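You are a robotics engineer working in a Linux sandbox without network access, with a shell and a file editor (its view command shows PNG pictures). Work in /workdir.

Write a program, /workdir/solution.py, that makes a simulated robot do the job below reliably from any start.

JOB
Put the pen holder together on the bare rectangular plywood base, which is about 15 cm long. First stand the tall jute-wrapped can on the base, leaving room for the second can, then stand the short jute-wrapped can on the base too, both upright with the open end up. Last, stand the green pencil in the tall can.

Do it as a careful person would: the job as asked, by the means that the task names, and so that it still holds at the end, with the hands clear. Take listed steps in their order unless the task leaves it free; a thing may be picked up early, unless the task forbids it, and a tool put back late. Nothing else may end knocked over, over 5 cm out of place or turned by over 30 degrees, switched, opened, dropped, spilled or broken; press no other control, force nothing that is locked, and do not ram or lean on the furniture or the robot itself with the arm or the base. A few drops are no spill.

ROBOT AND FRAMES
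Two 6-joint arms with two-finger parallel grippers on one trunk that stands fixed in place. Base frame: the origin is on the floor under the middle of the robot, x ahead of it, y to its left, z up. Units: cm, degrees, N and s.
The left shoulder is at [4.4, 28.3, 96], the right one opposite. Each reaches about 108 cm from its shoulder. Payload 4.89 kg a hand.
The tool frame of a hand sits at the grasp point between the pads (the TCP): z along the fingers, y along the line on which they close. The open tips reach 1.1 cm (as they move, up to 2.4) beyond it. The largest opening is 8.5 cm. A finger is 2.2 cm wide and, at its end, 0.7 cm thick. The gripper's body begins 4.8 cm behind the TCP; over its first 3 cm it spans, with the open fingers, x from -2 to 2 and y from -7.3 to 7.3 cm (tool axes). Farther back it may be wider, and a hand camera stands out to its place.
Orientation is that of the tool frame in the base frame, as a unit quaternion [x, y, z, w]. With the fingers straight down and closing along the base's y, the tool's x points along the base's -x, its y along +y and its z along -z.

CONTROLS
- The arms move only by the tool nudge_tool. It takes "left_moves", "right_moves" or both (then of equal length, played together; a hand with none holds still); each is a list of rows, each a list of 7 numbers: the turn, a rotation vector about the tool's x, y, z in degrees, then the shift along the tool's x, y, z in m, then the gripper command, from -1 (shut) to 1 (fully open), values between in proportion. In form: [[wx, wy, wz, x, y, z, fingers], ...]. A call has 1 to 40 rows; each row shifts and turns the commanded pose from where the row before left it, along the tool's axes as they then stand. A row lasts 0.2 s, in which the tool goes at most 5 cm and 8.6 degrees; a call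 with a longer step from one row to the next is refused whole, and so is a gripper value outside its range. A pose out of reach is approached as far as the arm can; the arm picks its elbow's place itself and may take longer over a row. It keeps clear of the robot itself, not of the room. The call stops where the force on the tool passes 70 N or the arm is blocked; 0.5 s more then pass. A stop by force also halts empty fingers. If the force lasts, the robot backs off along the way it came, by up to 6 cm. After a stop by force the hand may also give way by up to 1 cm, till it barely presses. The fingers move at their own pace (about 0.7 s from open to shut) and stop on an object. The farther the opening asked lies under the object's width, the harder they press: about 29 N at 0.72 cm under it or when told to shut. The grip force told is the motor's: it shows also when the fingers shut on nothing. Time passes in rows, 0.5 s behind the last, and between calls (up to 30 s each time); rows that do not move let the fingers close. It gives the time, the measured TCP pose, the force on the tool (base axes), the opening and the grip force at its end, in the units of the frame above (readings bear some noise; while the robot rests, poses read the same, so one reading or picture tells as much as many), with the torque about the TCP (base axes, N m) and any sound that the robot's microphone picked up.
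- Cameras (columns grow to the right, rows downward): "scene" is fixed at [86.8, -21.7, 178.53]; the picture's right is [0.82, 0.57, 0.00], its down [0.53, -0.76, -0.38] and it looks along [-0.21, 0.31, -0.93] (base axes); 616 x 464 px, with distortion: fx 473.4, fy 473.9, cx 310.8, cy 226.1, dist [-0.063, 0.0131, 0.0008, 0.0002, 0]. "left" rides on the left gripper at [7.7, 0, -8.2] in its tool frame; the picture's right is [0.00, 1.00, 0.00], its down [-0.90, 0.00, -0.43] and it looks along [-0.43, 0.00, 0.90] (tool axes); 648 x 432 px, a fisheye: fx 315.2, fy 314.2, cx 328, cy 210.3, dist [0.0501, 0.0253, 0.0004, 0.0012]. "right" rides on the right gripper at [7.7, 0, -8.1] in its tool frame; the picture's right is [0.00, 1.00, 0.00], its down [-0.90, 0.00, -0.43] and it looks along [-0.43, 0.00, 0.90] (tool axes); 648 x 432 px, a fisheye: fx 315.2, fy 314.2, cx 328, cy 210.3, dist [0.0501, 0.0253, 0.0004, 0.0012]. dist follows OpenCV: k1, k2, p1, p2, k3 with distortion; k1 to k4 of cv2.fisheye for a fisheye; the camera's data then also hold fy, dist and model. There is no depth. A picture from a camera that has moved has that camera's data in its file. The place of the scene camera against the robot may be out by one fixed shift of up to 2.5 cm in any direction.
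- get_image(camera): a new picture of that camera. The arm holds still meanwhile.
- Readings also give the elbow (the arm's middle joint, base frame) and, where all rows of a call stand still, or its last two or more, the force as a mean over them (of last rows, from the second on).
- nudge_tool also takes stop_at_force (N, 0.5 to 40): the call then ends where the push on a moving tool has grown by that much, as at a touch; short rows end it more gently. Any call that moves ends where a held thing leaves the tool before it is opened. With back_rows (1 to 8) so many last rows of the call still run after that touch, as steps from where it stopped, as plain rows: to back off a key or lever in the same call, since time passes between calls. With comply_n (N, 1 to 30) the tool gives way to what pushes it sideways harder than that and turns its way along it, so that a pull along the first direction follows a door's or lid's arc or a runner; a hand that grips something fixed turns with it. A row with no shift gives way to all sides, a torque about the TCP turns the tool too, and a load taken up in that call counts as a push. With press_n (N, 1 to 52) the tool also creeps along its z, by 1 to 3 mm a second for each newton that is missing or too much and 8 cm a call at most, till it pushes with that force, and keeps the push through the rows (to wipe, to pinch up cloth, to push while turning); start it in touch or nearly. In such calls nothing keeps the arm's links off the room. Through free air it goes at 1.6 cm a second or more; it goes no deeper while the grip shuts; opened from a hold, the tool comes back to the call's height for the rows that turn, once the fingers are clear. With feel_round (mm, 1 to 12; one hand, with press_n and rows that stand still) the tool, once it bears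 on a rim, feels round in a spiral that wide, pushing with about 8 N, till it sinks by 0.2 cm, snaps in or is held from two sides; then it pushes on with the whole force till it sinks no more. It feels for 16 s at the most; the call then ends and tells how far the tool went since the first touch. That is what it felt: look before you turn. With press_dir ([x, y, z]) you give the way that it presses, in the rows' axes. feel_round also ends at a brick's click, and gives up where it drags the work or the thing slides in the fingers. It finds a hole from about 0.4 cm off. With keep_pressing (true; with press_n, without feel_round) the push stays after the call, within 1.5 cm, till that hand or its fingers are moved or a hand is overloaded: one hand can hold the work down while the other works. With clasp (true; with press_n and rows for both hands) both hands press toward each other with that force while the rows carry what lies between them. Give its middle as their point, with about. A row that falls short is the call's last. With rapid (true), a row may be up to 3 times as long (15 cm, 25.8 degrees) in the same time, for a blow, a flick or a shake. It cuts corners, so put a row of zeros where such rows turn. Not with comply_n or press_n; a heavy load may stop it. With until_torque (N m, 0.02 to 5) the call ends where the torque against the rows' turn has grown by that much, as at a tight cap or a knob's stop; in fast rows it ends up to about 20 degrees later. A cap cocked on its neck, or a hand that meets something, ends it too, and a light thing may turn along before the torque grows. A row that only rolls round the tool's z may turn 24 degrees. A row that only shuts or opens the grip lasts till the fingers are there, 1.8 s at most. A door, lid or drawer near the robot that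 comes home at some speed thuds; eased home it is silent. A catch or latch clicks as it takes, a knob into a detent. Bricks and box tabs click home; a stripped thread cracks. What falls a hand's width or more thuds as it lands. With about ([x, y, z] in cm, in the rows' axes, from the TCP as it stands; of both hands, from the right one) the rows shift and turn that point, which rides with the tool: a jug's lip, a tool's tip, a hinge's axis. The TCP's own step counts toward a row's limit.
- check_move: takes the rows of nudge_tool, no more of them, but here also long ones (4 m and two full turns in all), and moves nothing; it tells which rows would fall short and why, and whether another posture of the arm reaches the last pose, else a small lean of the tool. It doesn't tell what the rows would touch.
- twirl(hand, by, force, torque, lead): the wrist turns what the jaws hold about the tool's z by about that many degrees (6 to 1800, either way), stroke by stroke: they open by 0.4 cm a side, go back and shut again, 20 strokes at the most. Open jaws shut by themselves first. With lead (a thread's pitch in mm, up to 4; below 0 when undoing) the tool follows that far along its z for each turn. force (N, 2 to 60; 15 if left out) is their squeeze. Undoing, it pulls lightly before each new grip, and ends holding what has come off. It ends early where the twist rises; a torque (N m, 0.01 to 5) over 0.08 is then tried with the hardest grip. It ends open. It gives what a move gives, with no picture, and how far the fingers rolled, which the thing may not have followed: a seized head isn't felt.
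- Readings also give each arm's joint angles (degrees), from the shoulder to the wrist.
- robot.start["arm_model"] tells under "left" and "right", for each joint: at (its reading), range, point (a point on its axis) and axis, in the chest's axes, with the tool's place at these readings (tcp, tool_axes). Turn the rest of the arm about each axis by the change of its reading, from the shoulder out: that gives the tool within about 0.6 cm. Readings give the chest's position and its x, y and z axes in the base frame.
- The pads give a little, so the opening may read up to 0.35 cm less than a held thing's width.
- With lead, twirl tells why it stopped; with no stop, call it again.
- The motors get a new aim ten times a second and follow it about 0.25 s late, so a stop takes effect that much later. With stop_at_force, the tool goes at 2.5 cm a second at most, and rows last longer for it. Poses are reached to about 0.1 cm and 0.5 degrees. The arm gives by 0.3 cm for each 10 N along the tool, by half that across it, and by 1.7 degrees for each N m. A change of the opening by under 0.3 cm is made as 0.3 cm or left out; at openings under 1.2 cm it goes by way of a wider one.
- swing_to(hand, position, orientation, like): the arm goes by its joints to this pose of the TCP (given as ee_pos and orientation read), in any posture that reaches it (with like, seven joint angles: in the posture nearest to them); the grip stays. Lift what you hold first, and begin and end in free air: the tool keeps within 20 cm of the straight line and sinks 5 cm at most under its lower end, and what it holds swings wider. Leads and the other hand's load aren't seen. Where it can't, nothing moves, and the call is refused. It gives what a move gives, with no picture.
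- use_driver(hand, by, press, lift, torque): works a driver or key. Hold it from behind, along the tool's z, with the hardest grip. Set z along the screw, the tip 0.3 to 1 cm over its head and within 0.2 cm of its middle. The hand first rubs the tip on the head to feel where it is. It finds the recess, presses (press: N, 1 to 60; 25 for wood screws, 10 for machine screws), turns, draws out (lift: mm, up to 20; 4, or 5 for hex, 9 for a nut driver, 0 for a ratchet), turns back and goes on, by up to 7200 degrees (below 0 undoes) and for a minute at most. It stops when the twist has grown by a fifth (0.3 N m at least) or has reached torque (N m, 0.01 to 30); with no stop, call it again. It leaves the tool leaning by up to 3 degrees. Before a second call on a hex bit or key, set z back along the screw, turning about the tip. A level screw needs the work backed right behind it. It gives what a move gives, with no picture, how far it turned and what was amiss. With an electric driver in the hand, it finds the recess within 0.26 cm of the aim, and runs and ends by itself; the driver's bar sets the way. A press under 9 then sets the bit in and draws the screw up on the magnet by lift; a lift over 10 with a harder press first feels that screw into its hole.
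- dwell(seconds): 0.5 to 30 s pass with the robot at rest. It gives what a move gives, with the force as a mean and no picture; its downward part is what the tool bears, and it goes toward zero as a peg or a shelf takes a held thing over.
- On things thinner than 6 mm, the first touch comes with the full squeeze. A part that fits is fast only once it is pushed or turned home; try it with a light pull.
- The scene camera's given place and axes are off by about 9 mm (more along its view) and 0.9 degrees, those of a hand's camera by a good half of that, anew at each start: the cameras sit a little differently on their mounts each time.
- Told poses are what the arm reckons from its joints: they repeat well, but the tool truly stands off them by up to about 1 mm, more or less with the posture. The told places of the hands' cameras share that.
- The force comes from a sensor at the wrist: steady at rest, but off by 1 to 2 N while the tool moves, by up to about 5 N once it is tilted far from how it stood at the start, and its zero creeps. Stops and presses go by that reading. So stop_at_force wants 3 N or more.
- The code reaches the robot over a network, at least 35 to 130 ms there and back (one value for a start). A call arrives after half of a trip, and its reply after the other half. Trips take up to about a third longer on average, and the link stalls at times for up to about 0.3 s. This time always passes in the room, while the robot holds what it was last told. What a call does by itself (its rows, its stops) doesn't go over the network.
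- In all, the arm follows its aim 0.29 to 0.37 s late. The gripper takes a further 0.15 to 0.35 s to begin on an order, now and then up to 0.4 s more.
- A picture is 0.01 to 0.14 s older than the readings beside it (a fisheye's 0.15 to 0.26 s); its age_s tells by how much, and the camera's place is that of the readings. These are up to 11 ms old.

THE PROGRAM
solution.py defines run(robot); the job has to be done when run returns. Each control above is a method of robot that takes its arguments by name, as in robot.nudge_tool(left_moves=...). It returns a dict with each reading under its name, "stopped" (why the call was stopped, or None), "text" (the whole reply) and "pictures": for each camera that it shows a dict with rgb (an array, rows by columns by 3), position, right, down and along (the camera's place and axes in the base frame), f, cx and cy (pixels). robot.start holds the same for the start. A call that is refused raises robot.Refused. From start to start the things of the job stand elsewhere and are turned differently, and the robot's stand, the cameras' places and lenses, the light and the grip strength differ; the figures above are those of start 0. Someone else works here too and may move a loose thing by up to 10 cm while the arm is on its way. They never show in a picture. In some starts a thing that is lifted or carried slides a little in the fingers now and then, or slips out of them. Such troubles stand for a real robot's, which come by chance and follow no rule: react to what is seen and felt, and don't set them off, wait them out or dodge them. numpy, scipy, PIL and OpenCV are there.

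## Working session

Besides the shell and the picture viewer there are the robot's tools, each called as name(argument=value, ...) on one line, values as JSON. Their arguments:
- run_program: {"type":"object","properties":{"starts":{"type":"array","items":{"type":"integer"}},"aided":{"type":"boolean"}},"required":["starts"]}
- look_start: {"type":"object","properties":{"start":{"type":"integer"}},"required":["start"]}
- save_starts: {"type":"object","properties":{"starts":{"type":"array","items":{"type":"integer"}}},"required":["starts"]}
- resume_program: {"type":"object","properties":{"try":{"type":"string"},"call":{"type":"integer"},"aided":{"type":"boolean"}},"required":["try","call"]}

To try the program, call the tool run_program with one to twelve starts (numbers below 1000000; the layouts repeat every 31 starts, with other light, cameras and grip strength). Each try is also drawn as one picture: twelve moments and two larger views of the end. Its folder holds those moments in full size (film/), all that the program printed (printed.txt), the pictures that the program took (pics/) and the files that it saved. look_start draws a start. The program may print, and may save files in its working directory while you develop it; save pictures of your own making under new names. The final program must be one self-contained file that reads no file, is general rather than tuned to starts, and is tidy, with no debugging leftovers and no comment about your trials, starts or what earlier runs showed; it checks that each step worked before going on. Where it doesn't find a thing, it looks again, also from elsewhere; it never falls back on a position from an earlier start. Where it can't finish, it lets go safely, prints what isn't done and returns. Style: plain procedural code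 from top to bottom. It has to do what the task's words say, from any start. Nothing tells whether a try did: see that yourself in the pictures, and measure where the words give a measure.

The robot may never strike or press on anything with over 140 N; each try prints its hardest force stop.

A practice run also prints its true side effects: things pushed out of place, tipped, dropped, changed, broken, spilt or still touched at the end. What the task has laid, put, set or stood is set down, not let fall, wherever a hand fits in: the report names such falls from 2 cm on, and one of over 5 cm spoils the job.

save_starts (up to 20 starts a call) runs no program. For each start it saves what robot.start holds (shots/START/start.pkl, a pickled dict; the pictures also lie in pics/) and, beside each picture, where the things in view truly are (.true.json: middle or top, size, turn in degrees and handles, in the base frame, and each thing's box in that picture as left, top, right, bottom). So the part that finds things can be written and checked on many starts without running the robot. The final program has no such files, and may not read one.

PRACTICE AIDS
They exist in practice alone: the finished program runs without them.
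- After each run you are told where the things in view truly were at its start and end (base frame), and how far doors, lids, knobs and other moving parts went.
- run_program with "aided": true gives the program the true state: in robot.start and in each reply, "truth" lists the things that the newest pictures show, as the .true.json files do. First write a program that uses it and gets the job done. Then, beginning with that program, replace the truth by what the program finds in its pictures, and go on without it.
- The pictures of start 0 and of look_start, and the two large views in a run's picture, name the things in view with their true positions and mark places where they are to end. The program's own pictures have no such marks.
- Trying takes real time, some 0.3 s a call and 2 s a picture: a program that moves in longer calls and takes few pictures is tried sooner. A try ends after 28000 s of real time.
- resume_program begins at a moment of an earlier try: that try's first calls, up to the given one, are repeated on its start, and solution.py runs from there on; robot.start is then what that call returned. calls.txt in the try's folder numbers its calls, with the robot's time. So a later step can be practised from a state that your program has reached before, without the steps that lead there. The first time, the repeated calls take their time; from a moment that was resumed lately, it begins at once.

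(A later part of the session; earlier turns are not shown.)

View /workdir/runs/018_start74/film.png

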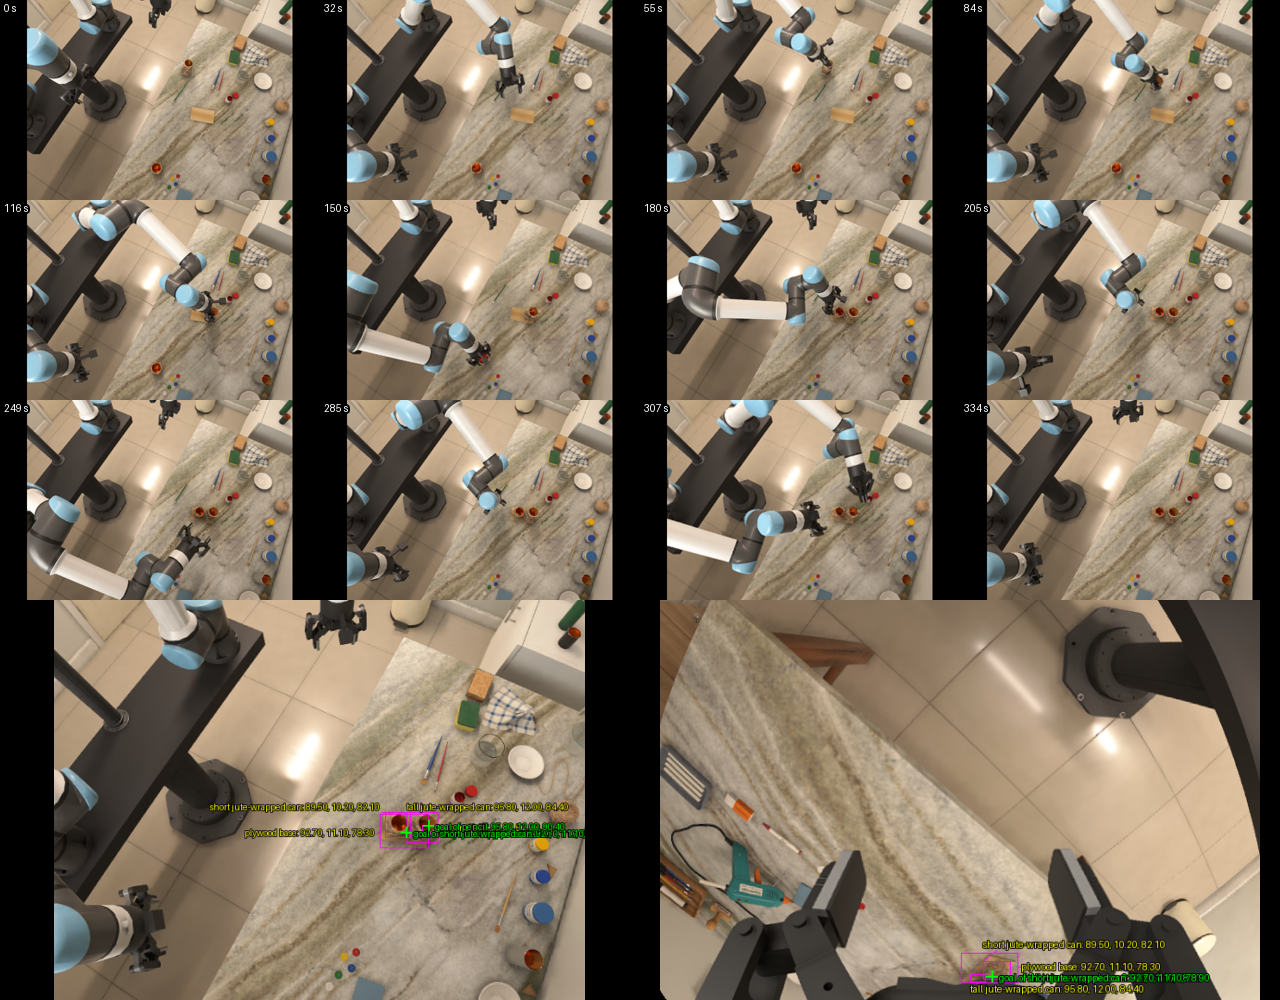

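```bash
cd /workdir; for d in runs/018_*; do echo $d $(tail -n 2 $d/printed.txt | tr '\n' ' '); done; cat src/b1_cam.py src/b2_see.py
```

```text
runs/018_start104 cpu 14.6
runs/018_start105 cpu 18.6
runs/018_start106 cpu 18.0
runs/018_start107 cpu 22.1
runs/018_start108 cpu 16.6
runs/018_start109 cpu 20.2
runs/018_start110 cpu 18.5
runs/018_start111 cpu 16.5
runs/018_start112 cpu 15.7
runs/018_start124 cpu 20.0
runs/018_start125 cpu 17.1
runs/018_start74 cpu 22.9
# ---------------------------------------------------------------- cameras

def corrected(picture, error):
    """A view: the picture with its camera shifted and turned, in its own axes, by the six numbers of `error`."""
    axes = np.column_stack([picture["right"], picture["down"], picture["along"]])
    turn = Rotation.from_rotvec(error[3:], degrees=True).as_matrix()
    return {**picture, "origin": picture["position"] + axes @ error[:3], "axes": axes @ turn}


def project(view, points):
    """Pixel columns and rows of points; those far outside the field of view get (-9, -9)."""
    local = (points - view["origin"]) @ view["axes"]
    depth = np.maximum(local[..., 2], 1e-3)
    x, y, k = local[..., 0] / depth, local[..., 1] / depth, view["dist"]
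    r2 = x * x + y * y + 1e-12
    if view["model"] == "fisheye":
        angle = np.arctan(np.sqrt(r2))
        scale = angle * np.polyval([k[3], k[2], k[1], k[0], 1], angle**2) / np.sqrt(r2)
        x, y, limit = x * scale, y * scale, 16
    else:
        scale = np.polyval([k[4], k[1], k[0], 1], r2) + 2 * (k[2] * y + k[3] * x)
        x, y, limit = x * scale + k[3] * r2, y * scale + k[2] * r2, 1.7
    pixels = np.stack([view["f"] * x + view["cx"], view["fy"] * y + view["cy"]], axis=-1)
    return np.where((r2 < limit)[..., None], pixels, -9.0)


def rays(view, pixels):
    matrix = np.array([[view["f"], 0, view["cx"]], [0, view["fy"], view["cy"]], [0, 0, 1]])
    lens = cv2.fisheye if view["model"] == "fisheye" else cv2
    flat = lens.undistortPoints(np.array(pixels, float).reshape(-1, 1, 2), matrix, np.array(view["dist"], float))[:, 0]
    return unit(np.column_stack([flat, np.ones(len(flat))])) @ view["axes"].T


def at_height(view, directions, height):
    return view["origin"] + directions * (height - view["origin"][2]) / directions[..., 2:]


def sample(view, layer, points):
    """The layer's values where the points show, NaN outside the picture."""
    pixels = project(view, points)
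    return map_coordinates(layer, [pixels[..., 1], pixels[..., 0]], order=1, cval=np.nan)


def work_area(height, cell):
    """A level grid of points over all that lies in front of the robot within reach; rows go with y."""
    x, y = np.meshgrid(np.arange(45, FAR_LIMIT, cell), np.arange(-62, 62, cell))
    return np.stack([x, y, np.full_like(x, height)], axis=-1)


def blur(image, sigma):
    return cv2.GaussianBlur(image, (0, 0), sigma)


def grain(view, grid):
    """The fine pattern of the surface as seen from straight above."""
    brightness = sample(view, np.log(blur(view["rgb"].astype(np.float32).mean(axis=2), 0.6) + 20), grid)
    return np.clip(np.nan_to_num(blur(brightness, 0.7) - blur(brightness, 2.5)), -0.04, 0.04)


def rough_table_height(scene, hand_views):
    """The height at which the scene camera and the hand cameras see the same pattern."""
    heights, scores = np.arange(60.0, 100.0), []
    for height in heights:
        grid = work_area(height, 0.5)
        pattern = grain(scene, grid)[8:-8, 8:-8]
        scores.append(sum(cv2.matchTemplate(grain(view, grid), pattern, cv2.TM_CCORR_NORMED).max() for view in hand_views))
    return heights[np.argmax(scores)]


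def match_table(scene, view, height, search):
    """Pairs of points, one for each view, at which they show the same patch of the table."""
    cell, half = 0.2, 16
    grid, wide = work_area(height, cell), half + int(search / cell)
    ours, theirs = grain(scene, grid), grain(view, grid)
    pairs = []
    for row, col in itertools.product(*(range(wide, size - wide - 1, 18) for size in ours.shape)):
        patch = ours[row - half:row + half + 1, col - half:col + half + 1]
        window = theirs[row - wide:row + wide + 1, col - wide:col + wide + 1]
        if not patch.all() or not theirs[row, col]:
            continue
        score = cv2.matchTemplate(window, patch, cv2.TM_CCOEFF_NORMED)
        _, peak, _, (x, y) = cv2.minMaxLoc(score)
        if peak > 0.6 and 0 < min(x, y) and max(x, y) < len(score) - 1:
            before, after = np.array([score[y, x - 1], score[y - 1, x]]), np.array([score[y, x + 1], score[y + 1, x]])
            shift = np.array([x, y]) - (wide - half) + (after - before) / (2 * (2 * peak - before - after) + 1e-9)
            pairs.append([grid[row, col], grid[row, col] + np.append(cell * shift, 0)])
    return np.reshape(pairs, (-1, 2, 3))


def calibration_misses(unknowns, scene_picture, matches):
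    """The matched patches' places on the table, and how far apart the two cameras see each."""
    errors, height = dict(zip(CAMERAS, unknowns[:18].reshape(3, 6))), unknowns[18]
    scene = corrected(scene_picture, errors["scene"])
    ours, theirs = [], []
    for camera, picture, scene_pixels, pixels in matches:
        view = corrected(picture, errors[camera])
        ours.append(at_height(scene, rays(scene, scene_pixels), height))
        theirs.append(at_height(view, rays(view, pixels), height))
    return np.vstack(ours), (np.vstack(theirs) - np.vstack(ours))[:, :2]


def calibration_residuals(unknowns, scene_picture, matches):
    usual_errors = np.repeat([2.0, 1.0, 0.6, 0.6, 0.6, 0.6], 3)
    return np.append(calibration_misses(unknowns, scene_picture, matches)[1], 0.05 * unknowns[:18] / usual_errors)


def calibrate(world, scene_picture, shots):
    """Finds the cameras' mounting errors and the table's height from the table's pattern; tells whether it could."""
    for search in (5.0, 1.2, 0.6):
        scene = corrected(scene_picture, world["error"]["scene"])
        matches = []
        for camera, picture in shots:
            view = corrected(picture, world["error"][camera])
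            pairs = match_table(scene, view, world["table"], search)
            if len(pairs):
                matches.append((camera, picture, project(scene, pairs[:, 0]), project(view, pairs[:, 1])))
        if not matches:
            return False
        unknowns = np.append([world["error"][camera] for camera in CAMERAS], world["table"])
        for loss in ("soft_l1", "cauchy"):
            unknowns = least_squares(calibration_residuals, unknowns, args=(scene_picture, matches),
                                     loss=loss, f_scale=0.08, max_nfev=40).x
        world["error"], world["table"] = dict(zip(CAMERAS, unknowns[:18].reshape(3, 6))), unknowns[18]
    points, misses = calibration_misses(unknowns, scene_picture, matches)
    agree = np.linalg.norm(misses, axis=1) < 0.15
    world["table_points"] = np.unique(points[agree].round(2), axis=0)
    return agree.sum() > 100 and agree.mean() > 0.6


# ---------------------------------------------------------------- finding things in a picture

def make_view(world, camera, picture):
    """The calibrated view, with colour layers that are zero on the table's own colour, and its long green streaks."""
    view = corrected(picture, world["error"][camera])
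    rgb = blur(view["rgb"].astype(np.float32), 0.7)
    table = np.column_stack([sample(view, rgb[..., i], world["table_points"]) for i in range(3)])
    table = table[table.min(axis=1) > 70]
    if len(table) < 20:
        table = rgb[rgb.min(axis=2) >= np.median(rgb.min(axis=2))]
    red, green, blue = np.moveaxis(np.log(rgb / np.median(table, axis=0) + 0.06), 2, 0)
    view.update(light=green, warm=red - blue, red=red - green,
                green=np.minimum(green - red, 1.2 * (green - blue)), wood=1.55 * green - 0.43 * red - blue)
    lines = green_lines(view, work_area(world["table"] + RADIUS[PENCIL], 0.15))
    return {**view, "streaks": [line for line in lines if line[2] > 5]}


def pixel_size(view, point):
    return np.linalg.norm(point - view["origin"]) / view["f"]


def copper_outlines(view):
    """For each patch coloured like the inside of a can, the rays through its outline."""
    mask = ((view["warm"] > 0.75) & (view["red"] > 0.25)).astype(np.uint8)
    mask = cv2.morphologyEx(mask, cv2.MORPH_OPEN, np.ones((3, 3), np.uint8))
    outlines = []
    for contour in cv2.findContours(mask, cv2.RETR_EXTERNAL, cv2.CHAIN_APPROX_NONE)[0]:
        pixels = contour[:, 0] + 1.2 * unit(contour[:, 0] - contour[:, 0].mean(axis=0))
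        pixels = pixels[np.all((pixels > 1) & (pixels < np.array(mask.shape[::-1]) - 2), axis=1)]
        if len(pixels) > 25:
            outlines.append(rays(view, pixels))
    return outlines


def fit_mouth(view, outline, mouth_from, guess):
    """Fits a can's mouth to an outline; `mouth_from` makes its (centre, axis) from the numbers that are free.

    Returns the centre, the axis and the share of the rim that the outline follows.
    """
    def spokes(numbers):
        centre, axis = mouth_from(numbers)
        reach = min((centre - view["origin"]) @ axis, -0.5) / np.minimum(outline @ axis, -0.05)
        return view["origin"] + reach[:, None] * outline - centre

    def misses(numbers):
        slant = np.arccos(np.clip(-outline @ mouth_from(numbers)[1], 0.3, 1))
        return np.linalg.norm(spokes(numbers), axis=1) - MOUTH_RADIUS + RIM_COVER * np.tan(slant)

    def angles(numbers):
        return misses(numbers) / max(pixel_size(view, mouth_from(numbers)[0]), 0.005)

    numbers = least_squares(angles, guess, loss="soft_l1", max_nfev=30).x
    numbers = least_squares(angles, numbers, loss="cauchy", max_nfev=30).x
    centre, axis = mouth_from(numbers)
    on_rim = unit(spokes(numbers)[np.abs(misses(numbers)) < 0.06 + 1.3 * pixel_size(view, centre)])
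    covered = np.any(ring(axis, 24) @ on_rim.T > np.cos(np.radians(10)), axis=1)
    return centre, axis, covered.mean()


def over_base(world, point, margin):
    if BASE not in world["places"]:
        return False
    centre, axis = world["places"][BASE]
    along, across = abs((point - centre) @ axis), abs((point - centre) @ np.cross(UP, axis))
    return (along < LENGTH[BASE] / 2 + margin) & (across < BASE_WIDTH / 2 + margin)


def beyond_table(world, points):
    """How far points lie outside the part of the table top that has been seen; below zero inside it."""
    edges = ConvexHull(world["table_points"][:, :2]).equations
    return np.max(points[..., :2] @ edges[:, :2].T + edges[:, 2], axis=-1)


def is_wrapped(view, place):
    """Whether the wall of a can that stands here has the colour of jute."""
    facing = level(bearing(view["origin"] - place[0]) + np.arange(-45, 46, 15))
    wall = place[0] + RADIUS[SHORT] * facing + np.arange(-2, 2.1, 0.5)[:, None, None] * UP
    return np.mean(sample(view, view["red"], wall) > 0.05) > 0.3


def standing_cans(world, view, outline):
    """The place of each can whose mouth this outline could be. From afar, both cans may fit."""
    toward = unit(outline.mean(axis=0))
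    if toward[2] > -0.3 or view["origin"][2] < world["table"] + LENGTH[TALL] + 2:
        return {}
    distance = MOUTH_RADIUS / np.linalg.norm(outline - toward, axis=1).max()
    mouth, _, share = fit_mouth(view, outline, lambda n: (n, UP), view["origin"] + distance * toward)
    known, new = {}, {}
    for name in CANS:
        top = at_height(view, mouth - view["origin"], world["table"] + LENGTH[name] - MOUTH_DEPTH)
        if over_base(world, top, 0):
            top = at_height(view, mouth - view["origin"], top[2] + BASE_THICKNESS)
        place = (top - UP * (LENGTH[name] / 2 - MOUTH_DEPTH), UP)
        size_error = np.linalg.norm(top - mouth) / np.linalg.norm(top - view["origin"])
        if size_error > 0.07 + 0.15 * pixel_size(view, top):
            continue
        change = flat_distance(top, world["places"][name][0]) if name in world["places"] else np.inf
        if share > 0.75 and change < 1.5:
            known[name] = place
        elif share > 0.4 and change < 0.6:
            known[name] = world["places"][name]
        elif share > 0.75 and top[0] < FAR_LIMIT and is_wrapped(view, place):
            new[name] = place
    return known or new


def points_at(view, outline, point):
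    return np.linalg.norm(np.cross(point - view["origin"], unit(outline.mean(axis=0)))) < 4


def find_cans(world, view):
    outlines, held = copper_outlines(view), load_name(world)
    if held in CANS:
        centre, axis = held_place(world)
        outlines = [outline for outline in outlines if not points_at(view, outline, centre + axis * LENGTH[held] / 2)]
    found = {}
    for options in sorted((standing_cans(world, view, outline) for outline in outlines), key=len):
        options = {name: place for name, place in options.items() if name not in found and name != held}
        if len(options) == 1:
            found.update(options)
    return found


def find_fallen_can(world, view, name):
    """A can that lies on its side with its mouth toward the camera."""
    height = world["table"] + RADIUS[name]
    for outline in copper_outlines(view):
        toward = unit(outline.mean(axis=0))
        if toward[2] > -0.2 or len(outline) < 80 or standing_cans(world, view, outline):
            continue
        guesses = [[*at_height(view, toward, height)[:2], bearing(-toward) + turn] for turn in (-50, 0, 50)]
        fits = [fit_mouth(view, outline, lambda n: (np.append(n[:2], height), level(n[2])), guess) for guess in guesses]
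        mouth, axis, share = max(fits, key=lambda fit: fit[2])
        if share > 0.85:
            return mouth - axis * LENGTH[name] / 2, axis
    return None


def base_outline(place):
    """Points round the base's top edge, and the outward direction at each."""
    centre, axis = place
    across = np.cross(UP, axis)
    points, normals = [], []
    for normal, depth, along, width in ((axis, LENGTH[BASE], across, BASE_WIDTH), (across, BASE_WIDTH, axis, LENGTH[BASE])):
        for side, step in itertools.product((1, -1), np.arange(0.5, width - 0.4, 0.5) - width / 2):
            points.append(centre + side * normal * depth / 2 + step * along)
            normals.append(side * normal)
    return np.array(points), np.array(normals)


def fit_base(view, place):
    """Fits the base's outline to the edges near it. Returns the place and the shares seen of its ends and sides."""
    wood = np.clip(view["wood"], 0.01, 0.16)
    for search in (0.9, 0.5, 0.4):
        points, normals = base_outline(place)
        points[np.sum((view["origin"] - points) * normals, axis=1) > 0, 2] -= BASE_THICKNESS
        steps = np.arange(-search, search + 0.01, 0.04)
        probes = points[:, None] + steps[:, None] * normals[:, None]
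        width = (0.1 + pixel_size(view, place[0])) * normals[:, None]
        drop = np.nan_to_num(sum(sample(view, wood, probes - k * width) - sample(view, wood, probes + k * width)
                                 for k in (0.5, 1)) / 2)
        offsets, sharp = steps[drop.argmax(axis=1)], drop.max(axis=1) > 0.04
        effect = np.column_stack([normals[:, :2], np.cross(points - place[0], normals)[:, 2] * np.pi / 180])
        change = np.zeros(3)
        for _ in range(10):
            weighted = effect.T * sharp / (1 + ((effect @ change - offsets) / 0.1) ** 2)
            change = np.linalg.solve(weighted @ effect + np.diag([0.3, 0.3, 0.003]), weighted @ offsets)
        place = (place[0] + np.append(change[:2], 0), level(bearing(place[1]) + change[2]))
    seen = sharp & (np.abs(effect @ change - offsets) < 0.1 + 0.4 * pixel_size(view, place[0]))
    ends = np.abs(normals @ place[1]) > 0.5
    return place, seen[ends].mean(), seen[~ends].mean()


def base_guesses(world, view):
    """The likeliest places for the base: where a wood-coloured rectangle of its size stands out."""
    cell = 0.5
    grid = work_area(world["table"] + BASE_THICKNESS, cell)
    wood = np.nan_to_num(np.interp(sample(view, view["wood"], grid), [0.04, 0.13, 0.3, 0.4], [0, 1, 1, 0]))
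    x, y = np.meshgrid(*[np.arange(-20, 21) * cell] * 2)
    turns, scores = np.arange(0.0, 180, 5), []
    for cos, sin, _ in level(turns):
        beyond = np.maximum(np.abs(x * cos + y * sin) - LENGTH[BASE] / 2, np.abs(y * cos - x * sin) - BASE_WIDTH / 2)
        inside, border = beyond < 0, (beyond > 0) & (beyond < 1.2)
        scores.append(cv2.filter2D(wood, -1, inside / inside.sum() - border / border.sum()))
    best, guesses = np.max(scores, axis=0), []
    while len(guesses) < 4 and best.max() > 0.2:
        row, col = np.unravel_index(best.argmax(), best.shape)
        guesses.append((grid[row, col], level(turns[np.argmax([score[row, col] for score in scores])])))
        best[flat_distance(grid, grid[row, col]) < 4] = 0
    return guesses


def find_base(world, view):
    """The base's place. One end in sight confirms the known place; a new place takes both."""
    last = [world["places"][BASE]] if BASE in world["places"] else []
    best_score, best = 0, None
    for guess in last + base_guesses(world, view):
        place, ends, sides = fit_base(view, guess)
        needed = 0.42 if last and place_change(BASE, last[0], place) < 1 else 0.6
        if ends > needed and sides > 0.55 and ends + 2 * sides > best_score:
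            best_score, best = ends + 2 * sides, place
    return best


def green_lines(view, grid):
    """The thin green streaks on a plane grid of points, each as (centre, axis, length)."""
    green = np.nan_to_num(sample(view, view["green"], grid))
    count, labels = cv2.connectedComponents((blur(green, 1) > 0.09).astype(np.uint8))
    lines = []
    for label in np.flatnonzero(np.bincount(labels[green > 0.14], minlength=count)[1:] > 30) + 1:
        points, weights = grid[labels == label], np.clip(green[labels == label], 0, 0.3) ** 3
        centre = np.average(points, axis=0, weights=weights)
        spreads, directions = np.linalg.eigh(np.cov(points.T, aweights=weights))
        axis = directions[:, 2]
        along = (points[weights > 0.13 ** 3] - centre) @ axis
        if np.sqrt(spreads[1]) < 0.5:
            lines.append((centre + axis * (along.min() + along.max()) / 2, axis, np.ptp(along)))
    return lines


def find_lying_pencil(world, view):
    """The pencil's place on the table. One view cannot tell it where the pencil may just as well stand or lean."""
    places = world["places"]
    doubtful = [places[name][0] + UP * (LENGTH[name] / 2 + 2) for name in CANS if name in places]
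    if PENCIL in places and not is_flat(places[PENCIL]):
        doubtful.append(places[PENCIL][0])
    for centre, axis, length in view["streaks"]:
        sight = unit(centre - view["origin"])[None]
        if abs(length - GREEN_LENGTH) < 1.0 and not any(points_at(view, sight, point) for point in doubtful):
            return centre, axis
    return None


def shows_pencil(view, place):
    """Whether a streak runs along this place that is greener than its sides, or that gleams."""
    centre, axis = place
    across = np.linspace(-1.2, 1.2, 25)[:, None] * unit(np.cross(view["origin"] - centre, axis))
    strip = centre + np.linspace(-6, 6, 25)[:, None, None] * axis + across
    green, light = (np.nan_to_num(sample(view, view[layer], strip)).mean(axis=0) for layer in ("green", "light"))
    sides = min(max(green[0], green[-1]), 0.04)
    return green[7:-7].max() > sides + 0.03 or np.ptp(light[7:-7]) > 0.35


def find_leaning_pencil(world, views):
    """The pencil's place if it leans on a can: one view gives the plane that it is in, another its line in that plane."""
    cans = cKDTree(np.vstack([rod_points(name, world["places"][name]) for name in CANS]))
    along, up = np.meshgrid(np.arange(-20, 20, 0.15), np.arange(-2, 25, 0.15))
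    best_score, best = 4, None
    for first, second in itertools.permutations(views, 2):
        for middle, direction, _ in first["streaks"]:
            normal = unit(np.cross(direction, first["origin"] - middle))
            plane = middle + along[..., None] * direction + up[..., None] * np.cross(normal, direction)
            for centre, axis, length in green_lines(second, plane):
                score, axis = length * abs(normal @ unit(second["origin"] - centre)), axis * np.sign(axis[2])
                to_foot = (centre[2] - world["table"] - RADIUS[PENCIL]) / max(axis[2], 0.01)
                place = (centre + (LENGTH[PENCIL] / 2 - to_foot) * axis, axis)
                fits = not is_flat(place) and to_foot + length / 2 < LENGTH[PENCIL] + 1
                if score > best_score and fits and cans.query(rod_points(PENCIL, place))[0].min() < 1.2:
                    best_score, best = score, place
    return best


def find_standing_pencil(world, views):
    """The pencil's place in the tall can, if two of the views show it sticking out in the same way."""
    floor = world["places"][TALL][0] + UP * (CAN_FLOOR - LENGTH[TALL] / 2)
    offsets = np.vstack([radius * ring(UP, count) for radius, count in ((0, 1), (0.7, 12), (1.4, 24), (2.1, 36))])
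    feet, mouths = floor + offsets[::3, None], floor + UP * (LENGTH[TALL] - CAN_FLOOR) + offsets[None]
    axes = unit(mouths - feet)
    shaft = mouths[..., None, :] + np.linspace(0.3, 3.3, 12)[:, None] * axes[..., None, :]
    shares = [np.mean(sample(view, view["green"], shaft) > 0.06, axis=-1) for view in views]
    second_best = np.sort(shares, axis=0)[-2]
    i, j = np.unravel_index(second_best.argmax(), second_best.shape)
    return (feet[i, 0] + axes[i, j] * LENGTH[PENCIL] / 2, axes[i, j]) if second_best[i, j] > 0.5 else None


def find_pencil_between_cans(world, views):
    """The pencil's place if it lies across the base in the gap between the cans, which hide a part of it."""
    tall, short = world["places"][TALL][0], world["places"][SHORT][0]
    gap = np.append((tall + short)[:2] / 2, world["table"] + BASE_THICKNESS + RADIUS[PENCIL])
    axes, along = level(bearing(tall - short) + np.arange(60, 121, 1.5)), np.arange(-15, 15, 0.25)
    lines = gap + along[:, None] * axes[:, None]
    green = np.max([np.nan_to_num(sample(view, view["green"], lines)) for view in views], axis=0)
    best = np.clip(green, 0, 0.3).sum(axis=1).argmax()
    shown = along[green[best] > 0.13]
    if len(shown) < 32 or abs(np.ptp(shown) - GREEN_LENGTH) > 2:
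        return None
    return gap + axes[best] * (shown.min() + shown.max()) / 2, axes[best]


def map_clutter(world, views):
    """Points on and over the table that no view shows as bare table."""
    points = np.vstack([work_area(world["table"] + height, 0.8).reshape(-1, 3) for height in np.arange(0.4, 9, 1.0)])
    points = points[beyond_table(world, points) < 0]
    bare, shown = np.zeros(len(points), bool), np.zeros(len(points))
    for view in views:
        light, warm, red = (sample(view, view[layer], points) for layer in ("light", "warm", "red"))
        coloured = (np.abs(warm) > 0.3) | (np.abs(red) > 0.2)
        bare |= (light > -0.7) & ~coloured
        shown += coloured
    return points[~bare & (shown >= 3)]


def apart_from_things(world, points):
    """Those of the points that do not belong to a thing of the job."""
    for name, (centre, axis) in world["places"].items():
        if name == BASE:
            points = points[~over_base(world, points, 1.5)]
        else:
            along = np.clip((points - centre) @ axis, -LENGTH[name] / 2, LENGTH[name] / 2)
            points = points[flat_distance(points, centre + along[:, None] * axis) > RADIUS[name] + 1.5]
    return points
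```

```bash
cd /workdir; cat src/c_plan.py
```

```text
# ---------------------------------------------------------------- reach and clearance

def arm_dimensions(start, hand):
    model = start["arm_model"][hand]
    point, axis = np.array(model["point"]), np.array(model["axis"])
    picture, axes = start["pictures"][hand], Rotation.from_quat(start[hand + "_orientation"]).as_matrix()
    return {
        "camera": ((picture["position"] - start[hand + "_ee_pos"]) @ axes, picture["along"] @ axes),
        "foot": point[0] + start["chest position"],
        "upper": np.linalg.norm(np.cross(point[3] - point[1], axis[1])),
        "fore": np.linalg.norm(np.cross(point[4] - point[3], axis[1])),
        "side": (point[5] - point[0]) @ axis[1],
        "link": abs((point[6] - point[5]) @ axis[5]),
        "tool": abs((model["tcp"] - point[5]) @ axis[6]),
    }


def arm_posture(arm, poses):
    """For each pose: the degrees left to the nearest limit of the arm, and points along its wrist and forearm."""
    axes = tool_axes(poses)
    x, z = axes[..., 0], axes[..., 2]
    wrist = poses[:, :3] - arm["tool"] * z
    offset = np.clip(arm["side"] / flat_distance(wrist, arm["foot"]), -1, 1)
    swing = bearing(wrist - arm["foot"]) - np.degrees(np.arcsin(offset))
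    normal = level(swing + 90)
    link = unit(np.cross(z, normal))
    knuckle = wrist - arm["link"] * link
    fore_end = knuckle - arm["side"] * normal
    span = np.linalg.norm(fore_end - arm["foot"], axis=1)
    upper, fore = arm["upper"], arm["fore"]
    bend = np.degrees(np.arccos(np.clip((span**2 - upper**2 - fore**2) / (2 * upper * fore), -1, 1)))
    roll = np.degrees(np.arctan2(np.sum(np.cross(link, x) * z, axis=1), -np.sum(link * x, axis=1)))
    turned = poses[:, 3] - 180 - swing
    roll = turned + wrap(roll - turned)
    sideways = np.degrees(np.arcsin(np.clip(np.abs(np.sum(z * normal, axis=1)), 0, 1)))
    inward = np.degrees(np.arctan2(-np.sum(z * level(swing), axis=1), -z[:, 2]))
    slack = np.min([bend - 8, 150 - bend, 2 * (172 - np.abs(roll)), 65 - sideways, 50 - inward], axis=0)

    line = unit(fore_end - arm["foot"])
    along = np.minimum((span**2 + upper**2 - fore**2) / (2 * span), upper)[:, None]
    elbow = arm["foot"] + along * line + np.sqrt(upper**2 - along**2) * np.cross(line, normal)
    points = [wrist - 2 * z, (wrist + knuckle) / 2, knuckle - 2 * link, (knuckle + fore_end) / 2]
    points += [fore_end + share * (elbow - fore_end) for share in np.linspace(0, 0.75, 6)]
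    return slack, np.stack(points, axis=1)


def tip_reach(opening):
    """How far the fingertips reach beyond the TCP."""
    return 2.4 - 1.3 * (opening / FULL_OPENING) ** 2


def hand_spheres(opening):
    """Spheres [x, y, z, radius] in the tool frame that cover the fingers, the gripper and its camera."""
    half, tip = opening / 2, tip_reach(opening)
    side = [[x, half + radius - 0.1, tip - back, radius]
            for x in (-0.55, 0.55) for back, radius in ((0.55, 0.55), (1.5, 0.75), (2.6, 0.8))]
    side += [[0, half + 0.8, tip - 3.8, 1.4], [0, half + 1.8, tip - 5.6, 1.8], [0, half / 2 + 3.7, tip - 7.5, 1.9],
             [0, 5.4, -8.8, 2.0], [0, 2.4, -6.8, 2.3], [-4.5, 1, -9.5, 2.2], [-4.5, 1, -12.5, 2.2]]
    middle = [[0, 0, -6.8, 2.3], [8.3, 0, -9.5, 2.4], [5.3, 0, -11, 1.6]] + [[0, 0, z, 4.4] for z in (-11.5, -16, -21)]
    return np.vstack([side, np.multiply(side, [1, -1, 1, 1]), middle])


def rod_points(name, place, inset=0.0):
    """Points on the wall of a can or the pencil, or that much inside it."""
    centre, axis = place
    wall = (RADIUS[name] - inset) * ring(axis, 3 if name == PENCIL else 16)
    steps = np.linspace(-1, 1, int(LENGTH[name] / 1.2))[:, None, None] * (LENGTH[name] / 2 - inset)
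    return (centre + steps * axis + wall).reshape(-1, 3)


def arm_points(world, hand, pose):
    """Points round a hand in this pose, its wrist and its forearm."""
    spheres = hand_spheres(FULL_OPENING)
    links = arm_posture(world["arm"][hand], pose[None])[1][0]
    centres = np.vstack([pose[:3] + spheres[:, :3] @ tool_axes(pose).T, links])
    radii = np.append(spheres[:, 3], np.full(len(links), 5.5)) + 2
    return (centres[:, None] + radii[:, None, None] * np.vstack([np.eye(3), -np.eye(3)])).reshape(-1, 3)


def parking_pose(world, hand):
    """In front of the hand's own shoulder, out of the way of the other arm and of the scene camera."""
    foot = world["arm"][hand]["foot"]
    return np.array([foot[0] + 48, 0.9 * foot[1], world["table"] + 32, np.clip(world["heading"][hand], 50, 310), 0])


def things_points(world, places, without=None):
    """Points on the clutter, and on the cans and the pencil at these places."""
    rods = [rod_points(name, place) for name, place in places.items() if name not in (BASE, without)]
    return np.vstack(rods + [world["clutter"]])


def obstacles(world, hand):
    """A search tree of points on all that is in this hand's way now."""
    other = other_hand(hand)
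    return cKDTree(np.vstack([things_points(world, world["places"]), arm_points(world, other, hand_pose(world, other))]))


def pose_costs(world, hand, poses, spheres, tree, room):
    """How awkward each pose is: infinite out of reach or in collision, high with less than `room` to spare."""
    slack, links = arm_posture(world["arm"][hand], poses)
    costs = np.full(len(poses), np.inf)
    able = slack > 0
    if not able.any():
        return costs
    poses, slack, links = poses[able], slack[able], links[able]
    centres = poses[:, None, :3] + np.einsum("nij,kj->nki", tool_axes(poses), spheres[:, :3])
    hand_gap = np.min(tree.query(centres, distance_upper_bound=10)[0] - spheres[:, 3], axis=1)
    link_gap = np.min(tree.query(links, distance_upper_bound=12)[0], axis=1) - 5.5
    gap = np.minimum(hand_gap, link_gap)
    heights = centres[..., 2] - spheres[:, 3] - world["table"]
    body_height = heights[:, spheres[:, 3] > 1.5].min(axis=1)
    link_height = links[..., 2].min(axis=1) - 4.5 - world["table"]
    cost = (np.maximum(1 - slack / 25, 0) ** 2 * 6 + np.maximum(1 - gap / room, 0) ** 2 * 12
            + np.maximum(1 - link_height / 10, 0) ** 2 * 8 + np.maximum(1 - body_height / 3, 0) ** 2 * 6)
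    clear = (gap > 0.3) & (link_height > 1.5) & (body_height > 0.6) & (heights.min(axis=1) > -0.3)
    costs[able] = np.where(clear, cost, np.inf)
    return costs


# ---------------------------------------------------------------- planning

def holds(name):
    """Ways to hold a thing: [how far up its axis, how far short of it, the pitch if it stood upright, cost].

    Only holds above the middle with no negative pitch can stand a thing up. Those that stop short reach farthest.
    """
    ways = [[0, 0, side * 90 + tilt, 2 + abs(tilt) / 15] for side in (1, -1) for tilt in range(-50, 51, 10)]
    if name == PENCIL:
        ways += [[-6.8, 0, pitch, cost + 4] for _, _, pitch, cost in ways]
        ways += [[5.0, 0, pitch, abs(pitch - 72) / 8] for pitch in range(37, 143, 7)]
        ways += [[5.0, 0, pitch, 6] for pitch in (-60, -40)]
    else:
        up_axis = LENGTH[name] / 2 - 2.7
        ways += [[up_axis, 0, pitch, abs(pitch - 35) / 15] for pitch in range(0, 64, 7)]
        ways += [[up_axis + 0.8, short, pitch, 3 * short**2] for short in (1.2, 2.0, 2.6, 3.2) for pitch in (52, 59)]
    return np.array(ways, float)


def stand_off(poses, height):
    """The pose that much higher on the line along which the hand comes to a thing and leaves it."""
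    return shifted(poses, height * (UP - 0.7 * tool_axes(poses)[..., 2] * [1, 1, 0]))


def lift_height(name, place):
    """How far a thing goes straight up from this place, and straight down to it."""
    return LENGTH[TALL] - CAN_FLOOR + 3 if name == PENCIL and is_upright(place) else CARRY_HEIGHT


def working_opening(name, askew):
    if name == PENCIL:
        return 4.4 if askew else 3.0
    return FULL_OPENING


def release_opening(name):
    return 2 * RADIUS[name] + 1.6


def grasps(world, name, place, things, opening):
    """All clear poses in which a hand holds the thing at this place, as rows [pose, hand, hold, cost]."""
    centre, axis = place
    lean = np.degrees(np.arccos(min(axis[2], 1)))
    upright, rows = lean < 5, []
    for index, (up_axis, short, pitch, cost) in enumerate(holds(name)):
        side = 1 if pitch >= 0 else -1
        if upright:
            headings = np.arange(-45, 406, 7.5) if up_axis > 0 and side > 0 else []
        else:
            headings = [] if short else bearing(side * axis) + np.array([0, 360])
        for heading in headings:
            position = centre + up_axis * axis - short * level(heading)
            rows.append([*position, heading, pitch - side * lean, 0, index, cost])
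    rows = np.array(rows)
    if name == PENCIL:
        axes, pitches = tool_axes(rows), holds(name)[rows[:, 6].astype(int), 2:3]
        tilt = np.radians(pitches - 90 * np.sign(pitches))
        corner = tip_reach(0.8) * axes[..., 2] - 1.1 * np.sign(tilt) * axes[..., 0]
        rows[:, :3] -= corner + 0.28 * (np.sin(tilt) * axes[..., 0] - np.cos(tilt) * axes[..., 2])
    spare_reach = 1.5 if name == PENCIL and upright else 0
    stages = ((0, 0, opening, 1), (2.5, 0, opening, 0.2), (5, 0, opening, 0.2), (9, 0, FULL_OPENING, 0.2),
              (-spare_reach, lift_height(name, place) + spare_reach + 0.5, opening, 0.5))
    found = []
    for index, hand in enumerate(HANDS):
        parked = arm_points(world, other_hand(hand), parking_pose(world, other_hand(hand)))
        tree, able = cKDTree(np.vstack([things, parked])), rows.copy()
        able[:, 5] = index
        for back, up, width, weight in stages:
            poses = shifted(stand_off(able[:, :5], back), up * UP)
            able[:, 7] += weight * pose_costs(world, hand, poses, hand_spheres(width), tree, 2.5)
            able = able[np.isfinite(able[:, 7])]
        found.append(able)
    return np.vstack(found)


def best_pair(takes, puts):
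    """The cheapest take and put with the same hand and hold, as (cost, take, put)."""
    if len(takes) == 0 or len(puts) == 0:
        return np.inf, None, None
    same = np.all(takes[:, None, 5:7] == puts[None, :, 5:7], axis=2)
    turn = np.abs(takes[:, None, 3] - puts[None, :, 3])
    cost = np.where(same, takes[:, None, 7] + puts[None, :, 7] + (turn / 90) ** 2, np.inf)
    i, j = np.unravel_index(np.argmin(cost), cost.shape)
    return cost[i, j], takes[i], puts[j]


def ways_to_take(world, name, place, things):
    ends = (1, -1) if name == PENCIL else (1,)
    opening = working_opening(name, askew=False)
    return np.vstack([grasps(world, name, (place[0], end * place[1]), things, opening) for end in ends])


def ways_to_take_askew(world, places, things):
    """Grasps at the lying pencil's middle in which the closing fingers turn it, as far as it has room to turn."""
    (centre, axis), taken = places[PENCIL], ground_plan(world, places, PENCIL)
    found = [np.zeros((0, 8))]
    for sense in (1, -1):
        for turn in (15, 30, 45):
            turned = (centre, level(bearing(axis) + sense * turn))
            if taken.query(rod_points(PENCIL, turned)[:, :2])[0].min() < 0.5:
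                break
            rows = grasps(world, PENCIL, turned, things, working_opening(PENCIL, askew=True))
            rows[:, 7] += 4 + turn / 10
            found.append(rows[holds(PENCIL)[rows[:, 6].astype(int), 0] == 0])
    return np.vstack(found)


def ground_plan(world, places, without):
    """A search tree, in x and y, of all that a thing could come down on: clutter, the other things, the base's edge."""
    points = np.vstack([things_points(world, places, without), base_outline(places[BASE])[0]])
    return cKDTree(points[:, :2])


def resting_places(world, places, name):
    """Free places on the table, easy to reach for both hands, where a thing can be put down for a new grip."""
    taken = ground_plan(world, places, name)
    spots = world["table_points"][beyond_table(world, world["table_points"]) < -8]
    spots = spots[flat_distance(spots, places[BASE][0]) > LENGTH[BASE] / 2]
    if name in CANS and is_upright(places[name]):
        options = [(spot + UP * LENGTH[name] / 2, UP) for spot in spots]
    else:
        options = [(spot + UP * RADIUS[name], level(turn)) for spot in spots for turn in (100.0, 180.0, 260.0)]
    costs = []
    for place in options:
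        room = taken.query(rod_points(name, place)[:, :2])[0].min()
        reach = max(flat_distance(place[0], world["arm"][hand]["foot"]) for hand in HANDS)
        costs.append(reach - 3 * min(room, 8) if room > 2 else np.inf)
    return [options[i] for i in np.argsort(costs)[:12] if np.isfinite(costs[i])]


def plan_transfer(world, places, name, goal):
    """The next pick and place on a thing's way to its goal, as (cost, take, put, resting place or None)."""
    regrip_cost = 12
    things = things_points(world, places, without=name)
    lying_pencil = name == PENCIL and is_flat(places[name])
    if lying_pencil:
        things = np.vstack([things, base_outline(places[BASE])[0]])
    takes = ways_to_take(world, name, places[name], things)
    if lying_pencil:
        takes = np.vstack([takes, ways_to_take_askew(world, places, things)])
    for failed in world["failed_takes"]:
        takes[(takes[:, 5] == failed[5]) & (pose_distance(takes[:, :5], failed[:5]) < 3), 7] += 3
    puts = grasps(world, name, goal, things, release_opening(name))
    best = (*best_pair(takes, puts), None)
    if len(takes) and len(puts) and best[0] > regrip_cost + takes[:, 7].min() + puts[:, 7].min():
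        for rest in resting_places(world, places, name):
            between = ways_to_take(world, name, rest, things)
            cost, take, put = best_pair(takes, between)
            cost += regrip_cost + best_pair(between, puts)[0]
            if cost < best[0]:
                best = (cost, take, put, rest)
    return best


def goal_place(world, places, name, tall_end):
    """Where a thing belongs, with the tall can toward the end of the base that `tall_end` points to."""
    if name == PENCIL:
        return places[TALL][0] + UP * (CAN_FLOOR + (LENGTH[PENCIL] - LENGTH[TALL]) / 2), UP
    centre, axis = places[BASE]
    axis, along = axis if axis @ tall_end > 0 else -axis, SLOT_OFFSET
    if name == SHORT:
        along = ((places[TALL][0] - centre) @ axis - RADIUS[TALL] - LENGTH[BASE] / 2) / 2
    return np.append((centre + along * axis)[:2], world["table"] + BASE_THICKNESS + LENGTH[name] / 2), UP


def choose_tall_end(world):
    """The end of the base for the tall can that makes the whole job easiest."""
    ends, totals = [world["places"][BASE][1], -world["places"][BASE][1]], []
    for end in ends:
        places, total = dict(world["places"]), 0
        for name in STEPS:
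            goal = goal_place(world, places, name, end)
            if name in places:
                total += min(plan_transfer(world, places, name, goal)[0], 1000)
            places[name] = goal
        totals.append(total)
    return ends[np.argmin(totals)]


def pose_distance(a, b):
    return np.linalg.norm((b - a) * [1, 1, 1, 0.2, 0.3], axis=-1)


def plan_route(world, hand, goal):
    """Closely spaced poses that take the hand and its load to the goal, clear of everything; None if there are none."""
    start, foot = hand_pose(world, hand), world["arm"][hand]["foot"]
    spheres = hand_spheres(max(world["reading"][hand + "_opening"], world["opening"][hand]))
    loaded = is_loaded(world, hand)
    if loaded:
        load = rod_points(*world["held"], inset=0.3)
        spheres = np.vstack([spheres, np.column_stack([load, np.full(len(load), 0.3)])])
    tree, routes = obstacles(world, hand), []
    for lift, pull, swerve, pitch in itertools.product((0, 4, 9, 15, 24), (0, 8, 18, 32), (0, 8, -8, 16, -16), (1, 0)):
        vias = [shifted(end, pull * level(bearing(foot - end[:3]))) * [1, 1, 1, 1, pitch] for end in (start, goal)]
        for via in vias:
            via[2] = max(via[2], min(start[2], goal[2]) + lift)
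        middle = shifted((vias[0] + vias[1]) / 2, swerve * level(bearing(goal - start) + 90))
        route = [start, vias[0], middle, vias[1], goal]
        routes.append((sum(map(pose_distance, route, route[1:])) + 10 * lift * loaded, route))
    best_cost, best = np.inf, None
    for length, route in sorted(routes, key=lambda entry: entry[0]):
        if length >= best_cost:
            break
        legs = [np.linspace(a, b, int(np.ceil(pose_distance(a, b) / 1.5)) + 1)[1:] for a, b in zip(route, route[1:])]
        poses = np.vstack(legs + [goal])
        if arm_posture(world["arm"][hand], poses)[0].min() > 0:
            cost = length + 0.5 * pose_costs(world, hand, poses, spheres, tree, 4.0).sum()
            if loaded:
                cost += 3 * np.maximum(beyond_table(world, poses) + 3, 0).sum()
            if cost < best_cost:
                best_cost, best = cost, poses
    return best


def viewing_poses(world, hand, point, distance, pitches):
    """Poses in which the hand's camera looks at the point from this distance, and their costs."""
    poses = np.array([[*point, heading, pitch] for heading in range(-45, 406, 15) for pitch in pitches], float)
    mount, along = world["arm"][hand]["camera"]
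    poses[:, :3] -= tool_axes(poses) @ (mount + distance * along)
    costs = pose_costs(world, hand, poses, hand_spheres(FULL_OPENING), obstacles(world, hand), 6.0)
    costs[poses[:, 2] < world["table"] + 12] = np.inf
    return poses, costs + 0.1 * pose_distance(hand_pose(world, hand), poses)


# ---------------------------------------------------------------- moving

def other_hand(hand):
    return HANDS[1 - HANDS.index(hand)]


def load_name(world):
    return world["held"][0] if world["held"] else None


def is_loaded(world, hand):
    return world["held"] is not None and world["hand"] == hand


def hand_frame(world, hand):
    reading = world["reading"]
    return np.array(reading[hand + "_ee_pos"]), Rotation.from_quat(reading[hand + "_orientation"]).as_matrix()


def hand_pose(world, hand):
    position, axes = hand_frame(world, hand)
    heading = world["heading"][hand] + wrap(bearing(axes[:, 1]) + 90 - world["heading"][hand])
    return np.array([*position, heading, np.degrees(np.arctan2(axes[2, 0], -axes[2, 2]))])


def held_place(world):
    position, axes = hand_frame(world, world["hand"])
    centre, axis = world["held"][1]
    return position + axes @ centre, axes @ axis


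def move(world, hand, waypoints, step=4.0, **options):
    """Goes through the waypoints, at most `step` cm a row, easing in and out. Returns why it stopped, or None."""
    path = np.vstack([hand_pose(world, hand), *waypoints])
    legs = np.diff(path, axis=0)
    effort = np.maximum(np.linalg.norm(legs[:, :3], axis=1) / step, np.linalg.norm(legs[:, 3:], axis=1) / 7)
    marks = np.append(0, np.cumsum(effort + 1e-6))
    ramp = [0.3, 0.7] if step > 1 else []
    pace = np.cumsum(ramp + [1] * max(int(marks[-1]) + 1 - len(ramp), 0) + ramp[::-1])
    poses = np.column_stack([np.interp(pace / pace[-1] * marks[-1], marks, column) for column in path.T])
    position, axes = hand_frame(world, hand)
    fingers = 2 * world["opening"][hand] / FULL_OPENING - 1
    rows = []
    for pose in poses:
        turn = Rotation.from_matrix(axes.T @ tool_axes(pose)).as_rotvec(degrees=True)
        turn *= min(1, 8.5 / (np.linalg.norm(turn) + 1e-9))
        rows.append(np.r_[turn, (pose[:3] - position) @ axes / 100, fingers].tolist())
        position, axes = pose[:3], axes @ Rotation.from_rotvec(turn, degrees=True).as_matrix()
    for first in range(0, len(rows), 40):
        world["reading"] = world["robot"].nudge_tool(**{hand + "_moves": rows[first:first + 40]}, **options)
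        played = poses[first:first + 40]
        position, axes = hand_frame(world, hand)
        misses = np.linalg.norm(played[:, :3] - position, axis=1) + 10 * np.abs(tool_axes(played) - axes).sum((1, 2))
        world["heading"][hand] = played[np.argmin(misses), 3]
        if world["reading"]["stopped"]:
            break
    return world["reading"]["stopped"]


def travel(world, hand, goal):
    """Goes to the goal by a clear route; tells whether it got there."""
    route, pose = plan_route(world, hand, goal), hand_pose(world, hand)
    rise = world["table"] + 24 - pose[2]
    if route is None and rise > 2:
        higher = shifted(pose, rise * UP) if is_loaded(world, hand) else stand_off(pose, rise)
        move(world, hand, [higher], step=0.5, stop_at_force=6)
        route = plan_route(world, hand, goal)
    if route is None or move(world, hand, route):
        return False
    return pose_distance(hand_pose(world, hand), goal) < 1.5


def set_fingers(world, hand, opening):
    world["opening"][hand] = opening
    row = [0.0] * 6 + [2 * opening / FULL_OPENING - 1]
    world["reading"] = world["robot"].nudge_tool(**{hand + "_moves": [row] * 3})


def park(world, hand):
    if flat_distance(hand_pose(world, hand), parking_pose(world, hand)) > 3:
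        travel(world, hand, parking_pose(world, hand))


def use_hand(world, hand):
    """Only one hand works over the table at a time."""
    park(world, other_hand(hand))
    world["hand"] = hand


def lower_to_touch(world, hand, pose):
    """Goes down slowly until the hand feels a touch, or is a little below the pose."""
    move(world, hand, [shifted(pose, -0.8 * UP)], step=0.12, stop_at_force=3.5)
```

```bash
cd /workdir; cp -r src src_bak_018; cat src/ed.py; sh build.sh; awk 'length > 120 {print FILENAME": "FNR": "length": "$0}' src/a_head.py src/b1_cam.py src/b2_see.py src/c_plan.py src/d_job.py; python -m pyflakes solution.py 2>&1 | head; python - <<'E'
import ast,re
s=open('/workdir/solution.py').read(); t=ast.parse(s)
names=[n.name for n in t.body if isinstance(n,ast.FunctionDef)]
for n in t.body:
    if isinstance(n,ast.Assign):
        names+=[x.id for x in ast.walk(n.targets[0]) if isinstance(x,ast.Name)]
used=[x.id for x in ast.walk(t) if isinstance(x,ast.Name) and isinstance(x.ctx,ast.Load)]
print('unused',[n for n in names if n not in used])
for f in t.body:
    if isinstance(f,ast.FunctionDef):
        st={x.id for x in ast.walk(f) if isinstance(x,ast.Name) and isinstance(x.ctx,ast.Store)}|{a.arg for a in f.args.args}
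        ld={x.id for x in ast.walk(f) if isinstance(x,ast.Name) and isinstance(x.ctx,ast.Load)}
        if st-ld-{'_'}: print(f.name,st-ld-{'_'})
E
grep -n "let_go\|lost\|False" runs/018_start74/trace.txt | head -20
```

```text
def sub(f,a,b):
    f='/workdir/src/'+f; s=open(f).read(); assert s.count(a)==1,(f,a,s.count(a)); open(f,'w').write(s.replace(a,b))
def subfn(f,name,text):
    import re
    f='/workdir/src/'+f; s=open(f).read(); m=re.search(r'^def '+name+r'\(.*?(?=^\n\n\S|\Z)',s,re.S|re.M); open(f,'w').write(s[:m.start()]+text+s[m.end():])
src/b1_cam.py: 66: 123:         scores.append(sum(cv2.matchTemplate(grain(view, grid), pattern, cv2.TM_CCORR_NORMED).max() for view in hand_views))
src/b2_see.py: 144: 124:     for normal, depth, along, width in ((axis, LENGTH[BASE], across, BASE_WIDTH), (across, BASE_WIDTH, axis, LENGTH[BASE])):
src/b2_see.py: 245: 122:     """The pencil's place if it leans on a can: one view gives the plane that it is in, another its line in that plane."""
src/c_plan.py: 95: 121:     return cKDTree(np.vstack([things_points(world, world["places"]), arm_points(world, other, hand_pose(world, other))]))
src/d_job.py: 345: 122:     """Brings a thing to where it belongs, after any earlier step that has come undone; tells whether it is seen there."""
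python3.13: No module named pyflakes
unused ['run']
58:  #80 t=110.2 set_fingers<let_go<g<set_down<carry_can<do_step<g<do_job: TRUE tall can ([95.8, 12.0, 84.4], -81.0, 0) [78.6, 90.3] in left [-2.7   0.04  2.54] open 7.33
59:#82 let_go (tall can) -> None 
99:#131 let_go (short can) -> None 
118:#162 travel (left [ 94.35  13.7  107.03 315.    65.19]) -> False 
119:#165 let_go (pencil) -> None 
147:  #216 t=320.7 set_fingers<let_go<g<set_down<carry_pencil<do_step<g<do_job: TRUE pencil ([97.4, 11.5, 88.1], 161.0, 83) [79.6, 96.7] in left [-2.94 -0.69  5.43] open 2.42
148:#218 let_go (pencil) -> None 
```

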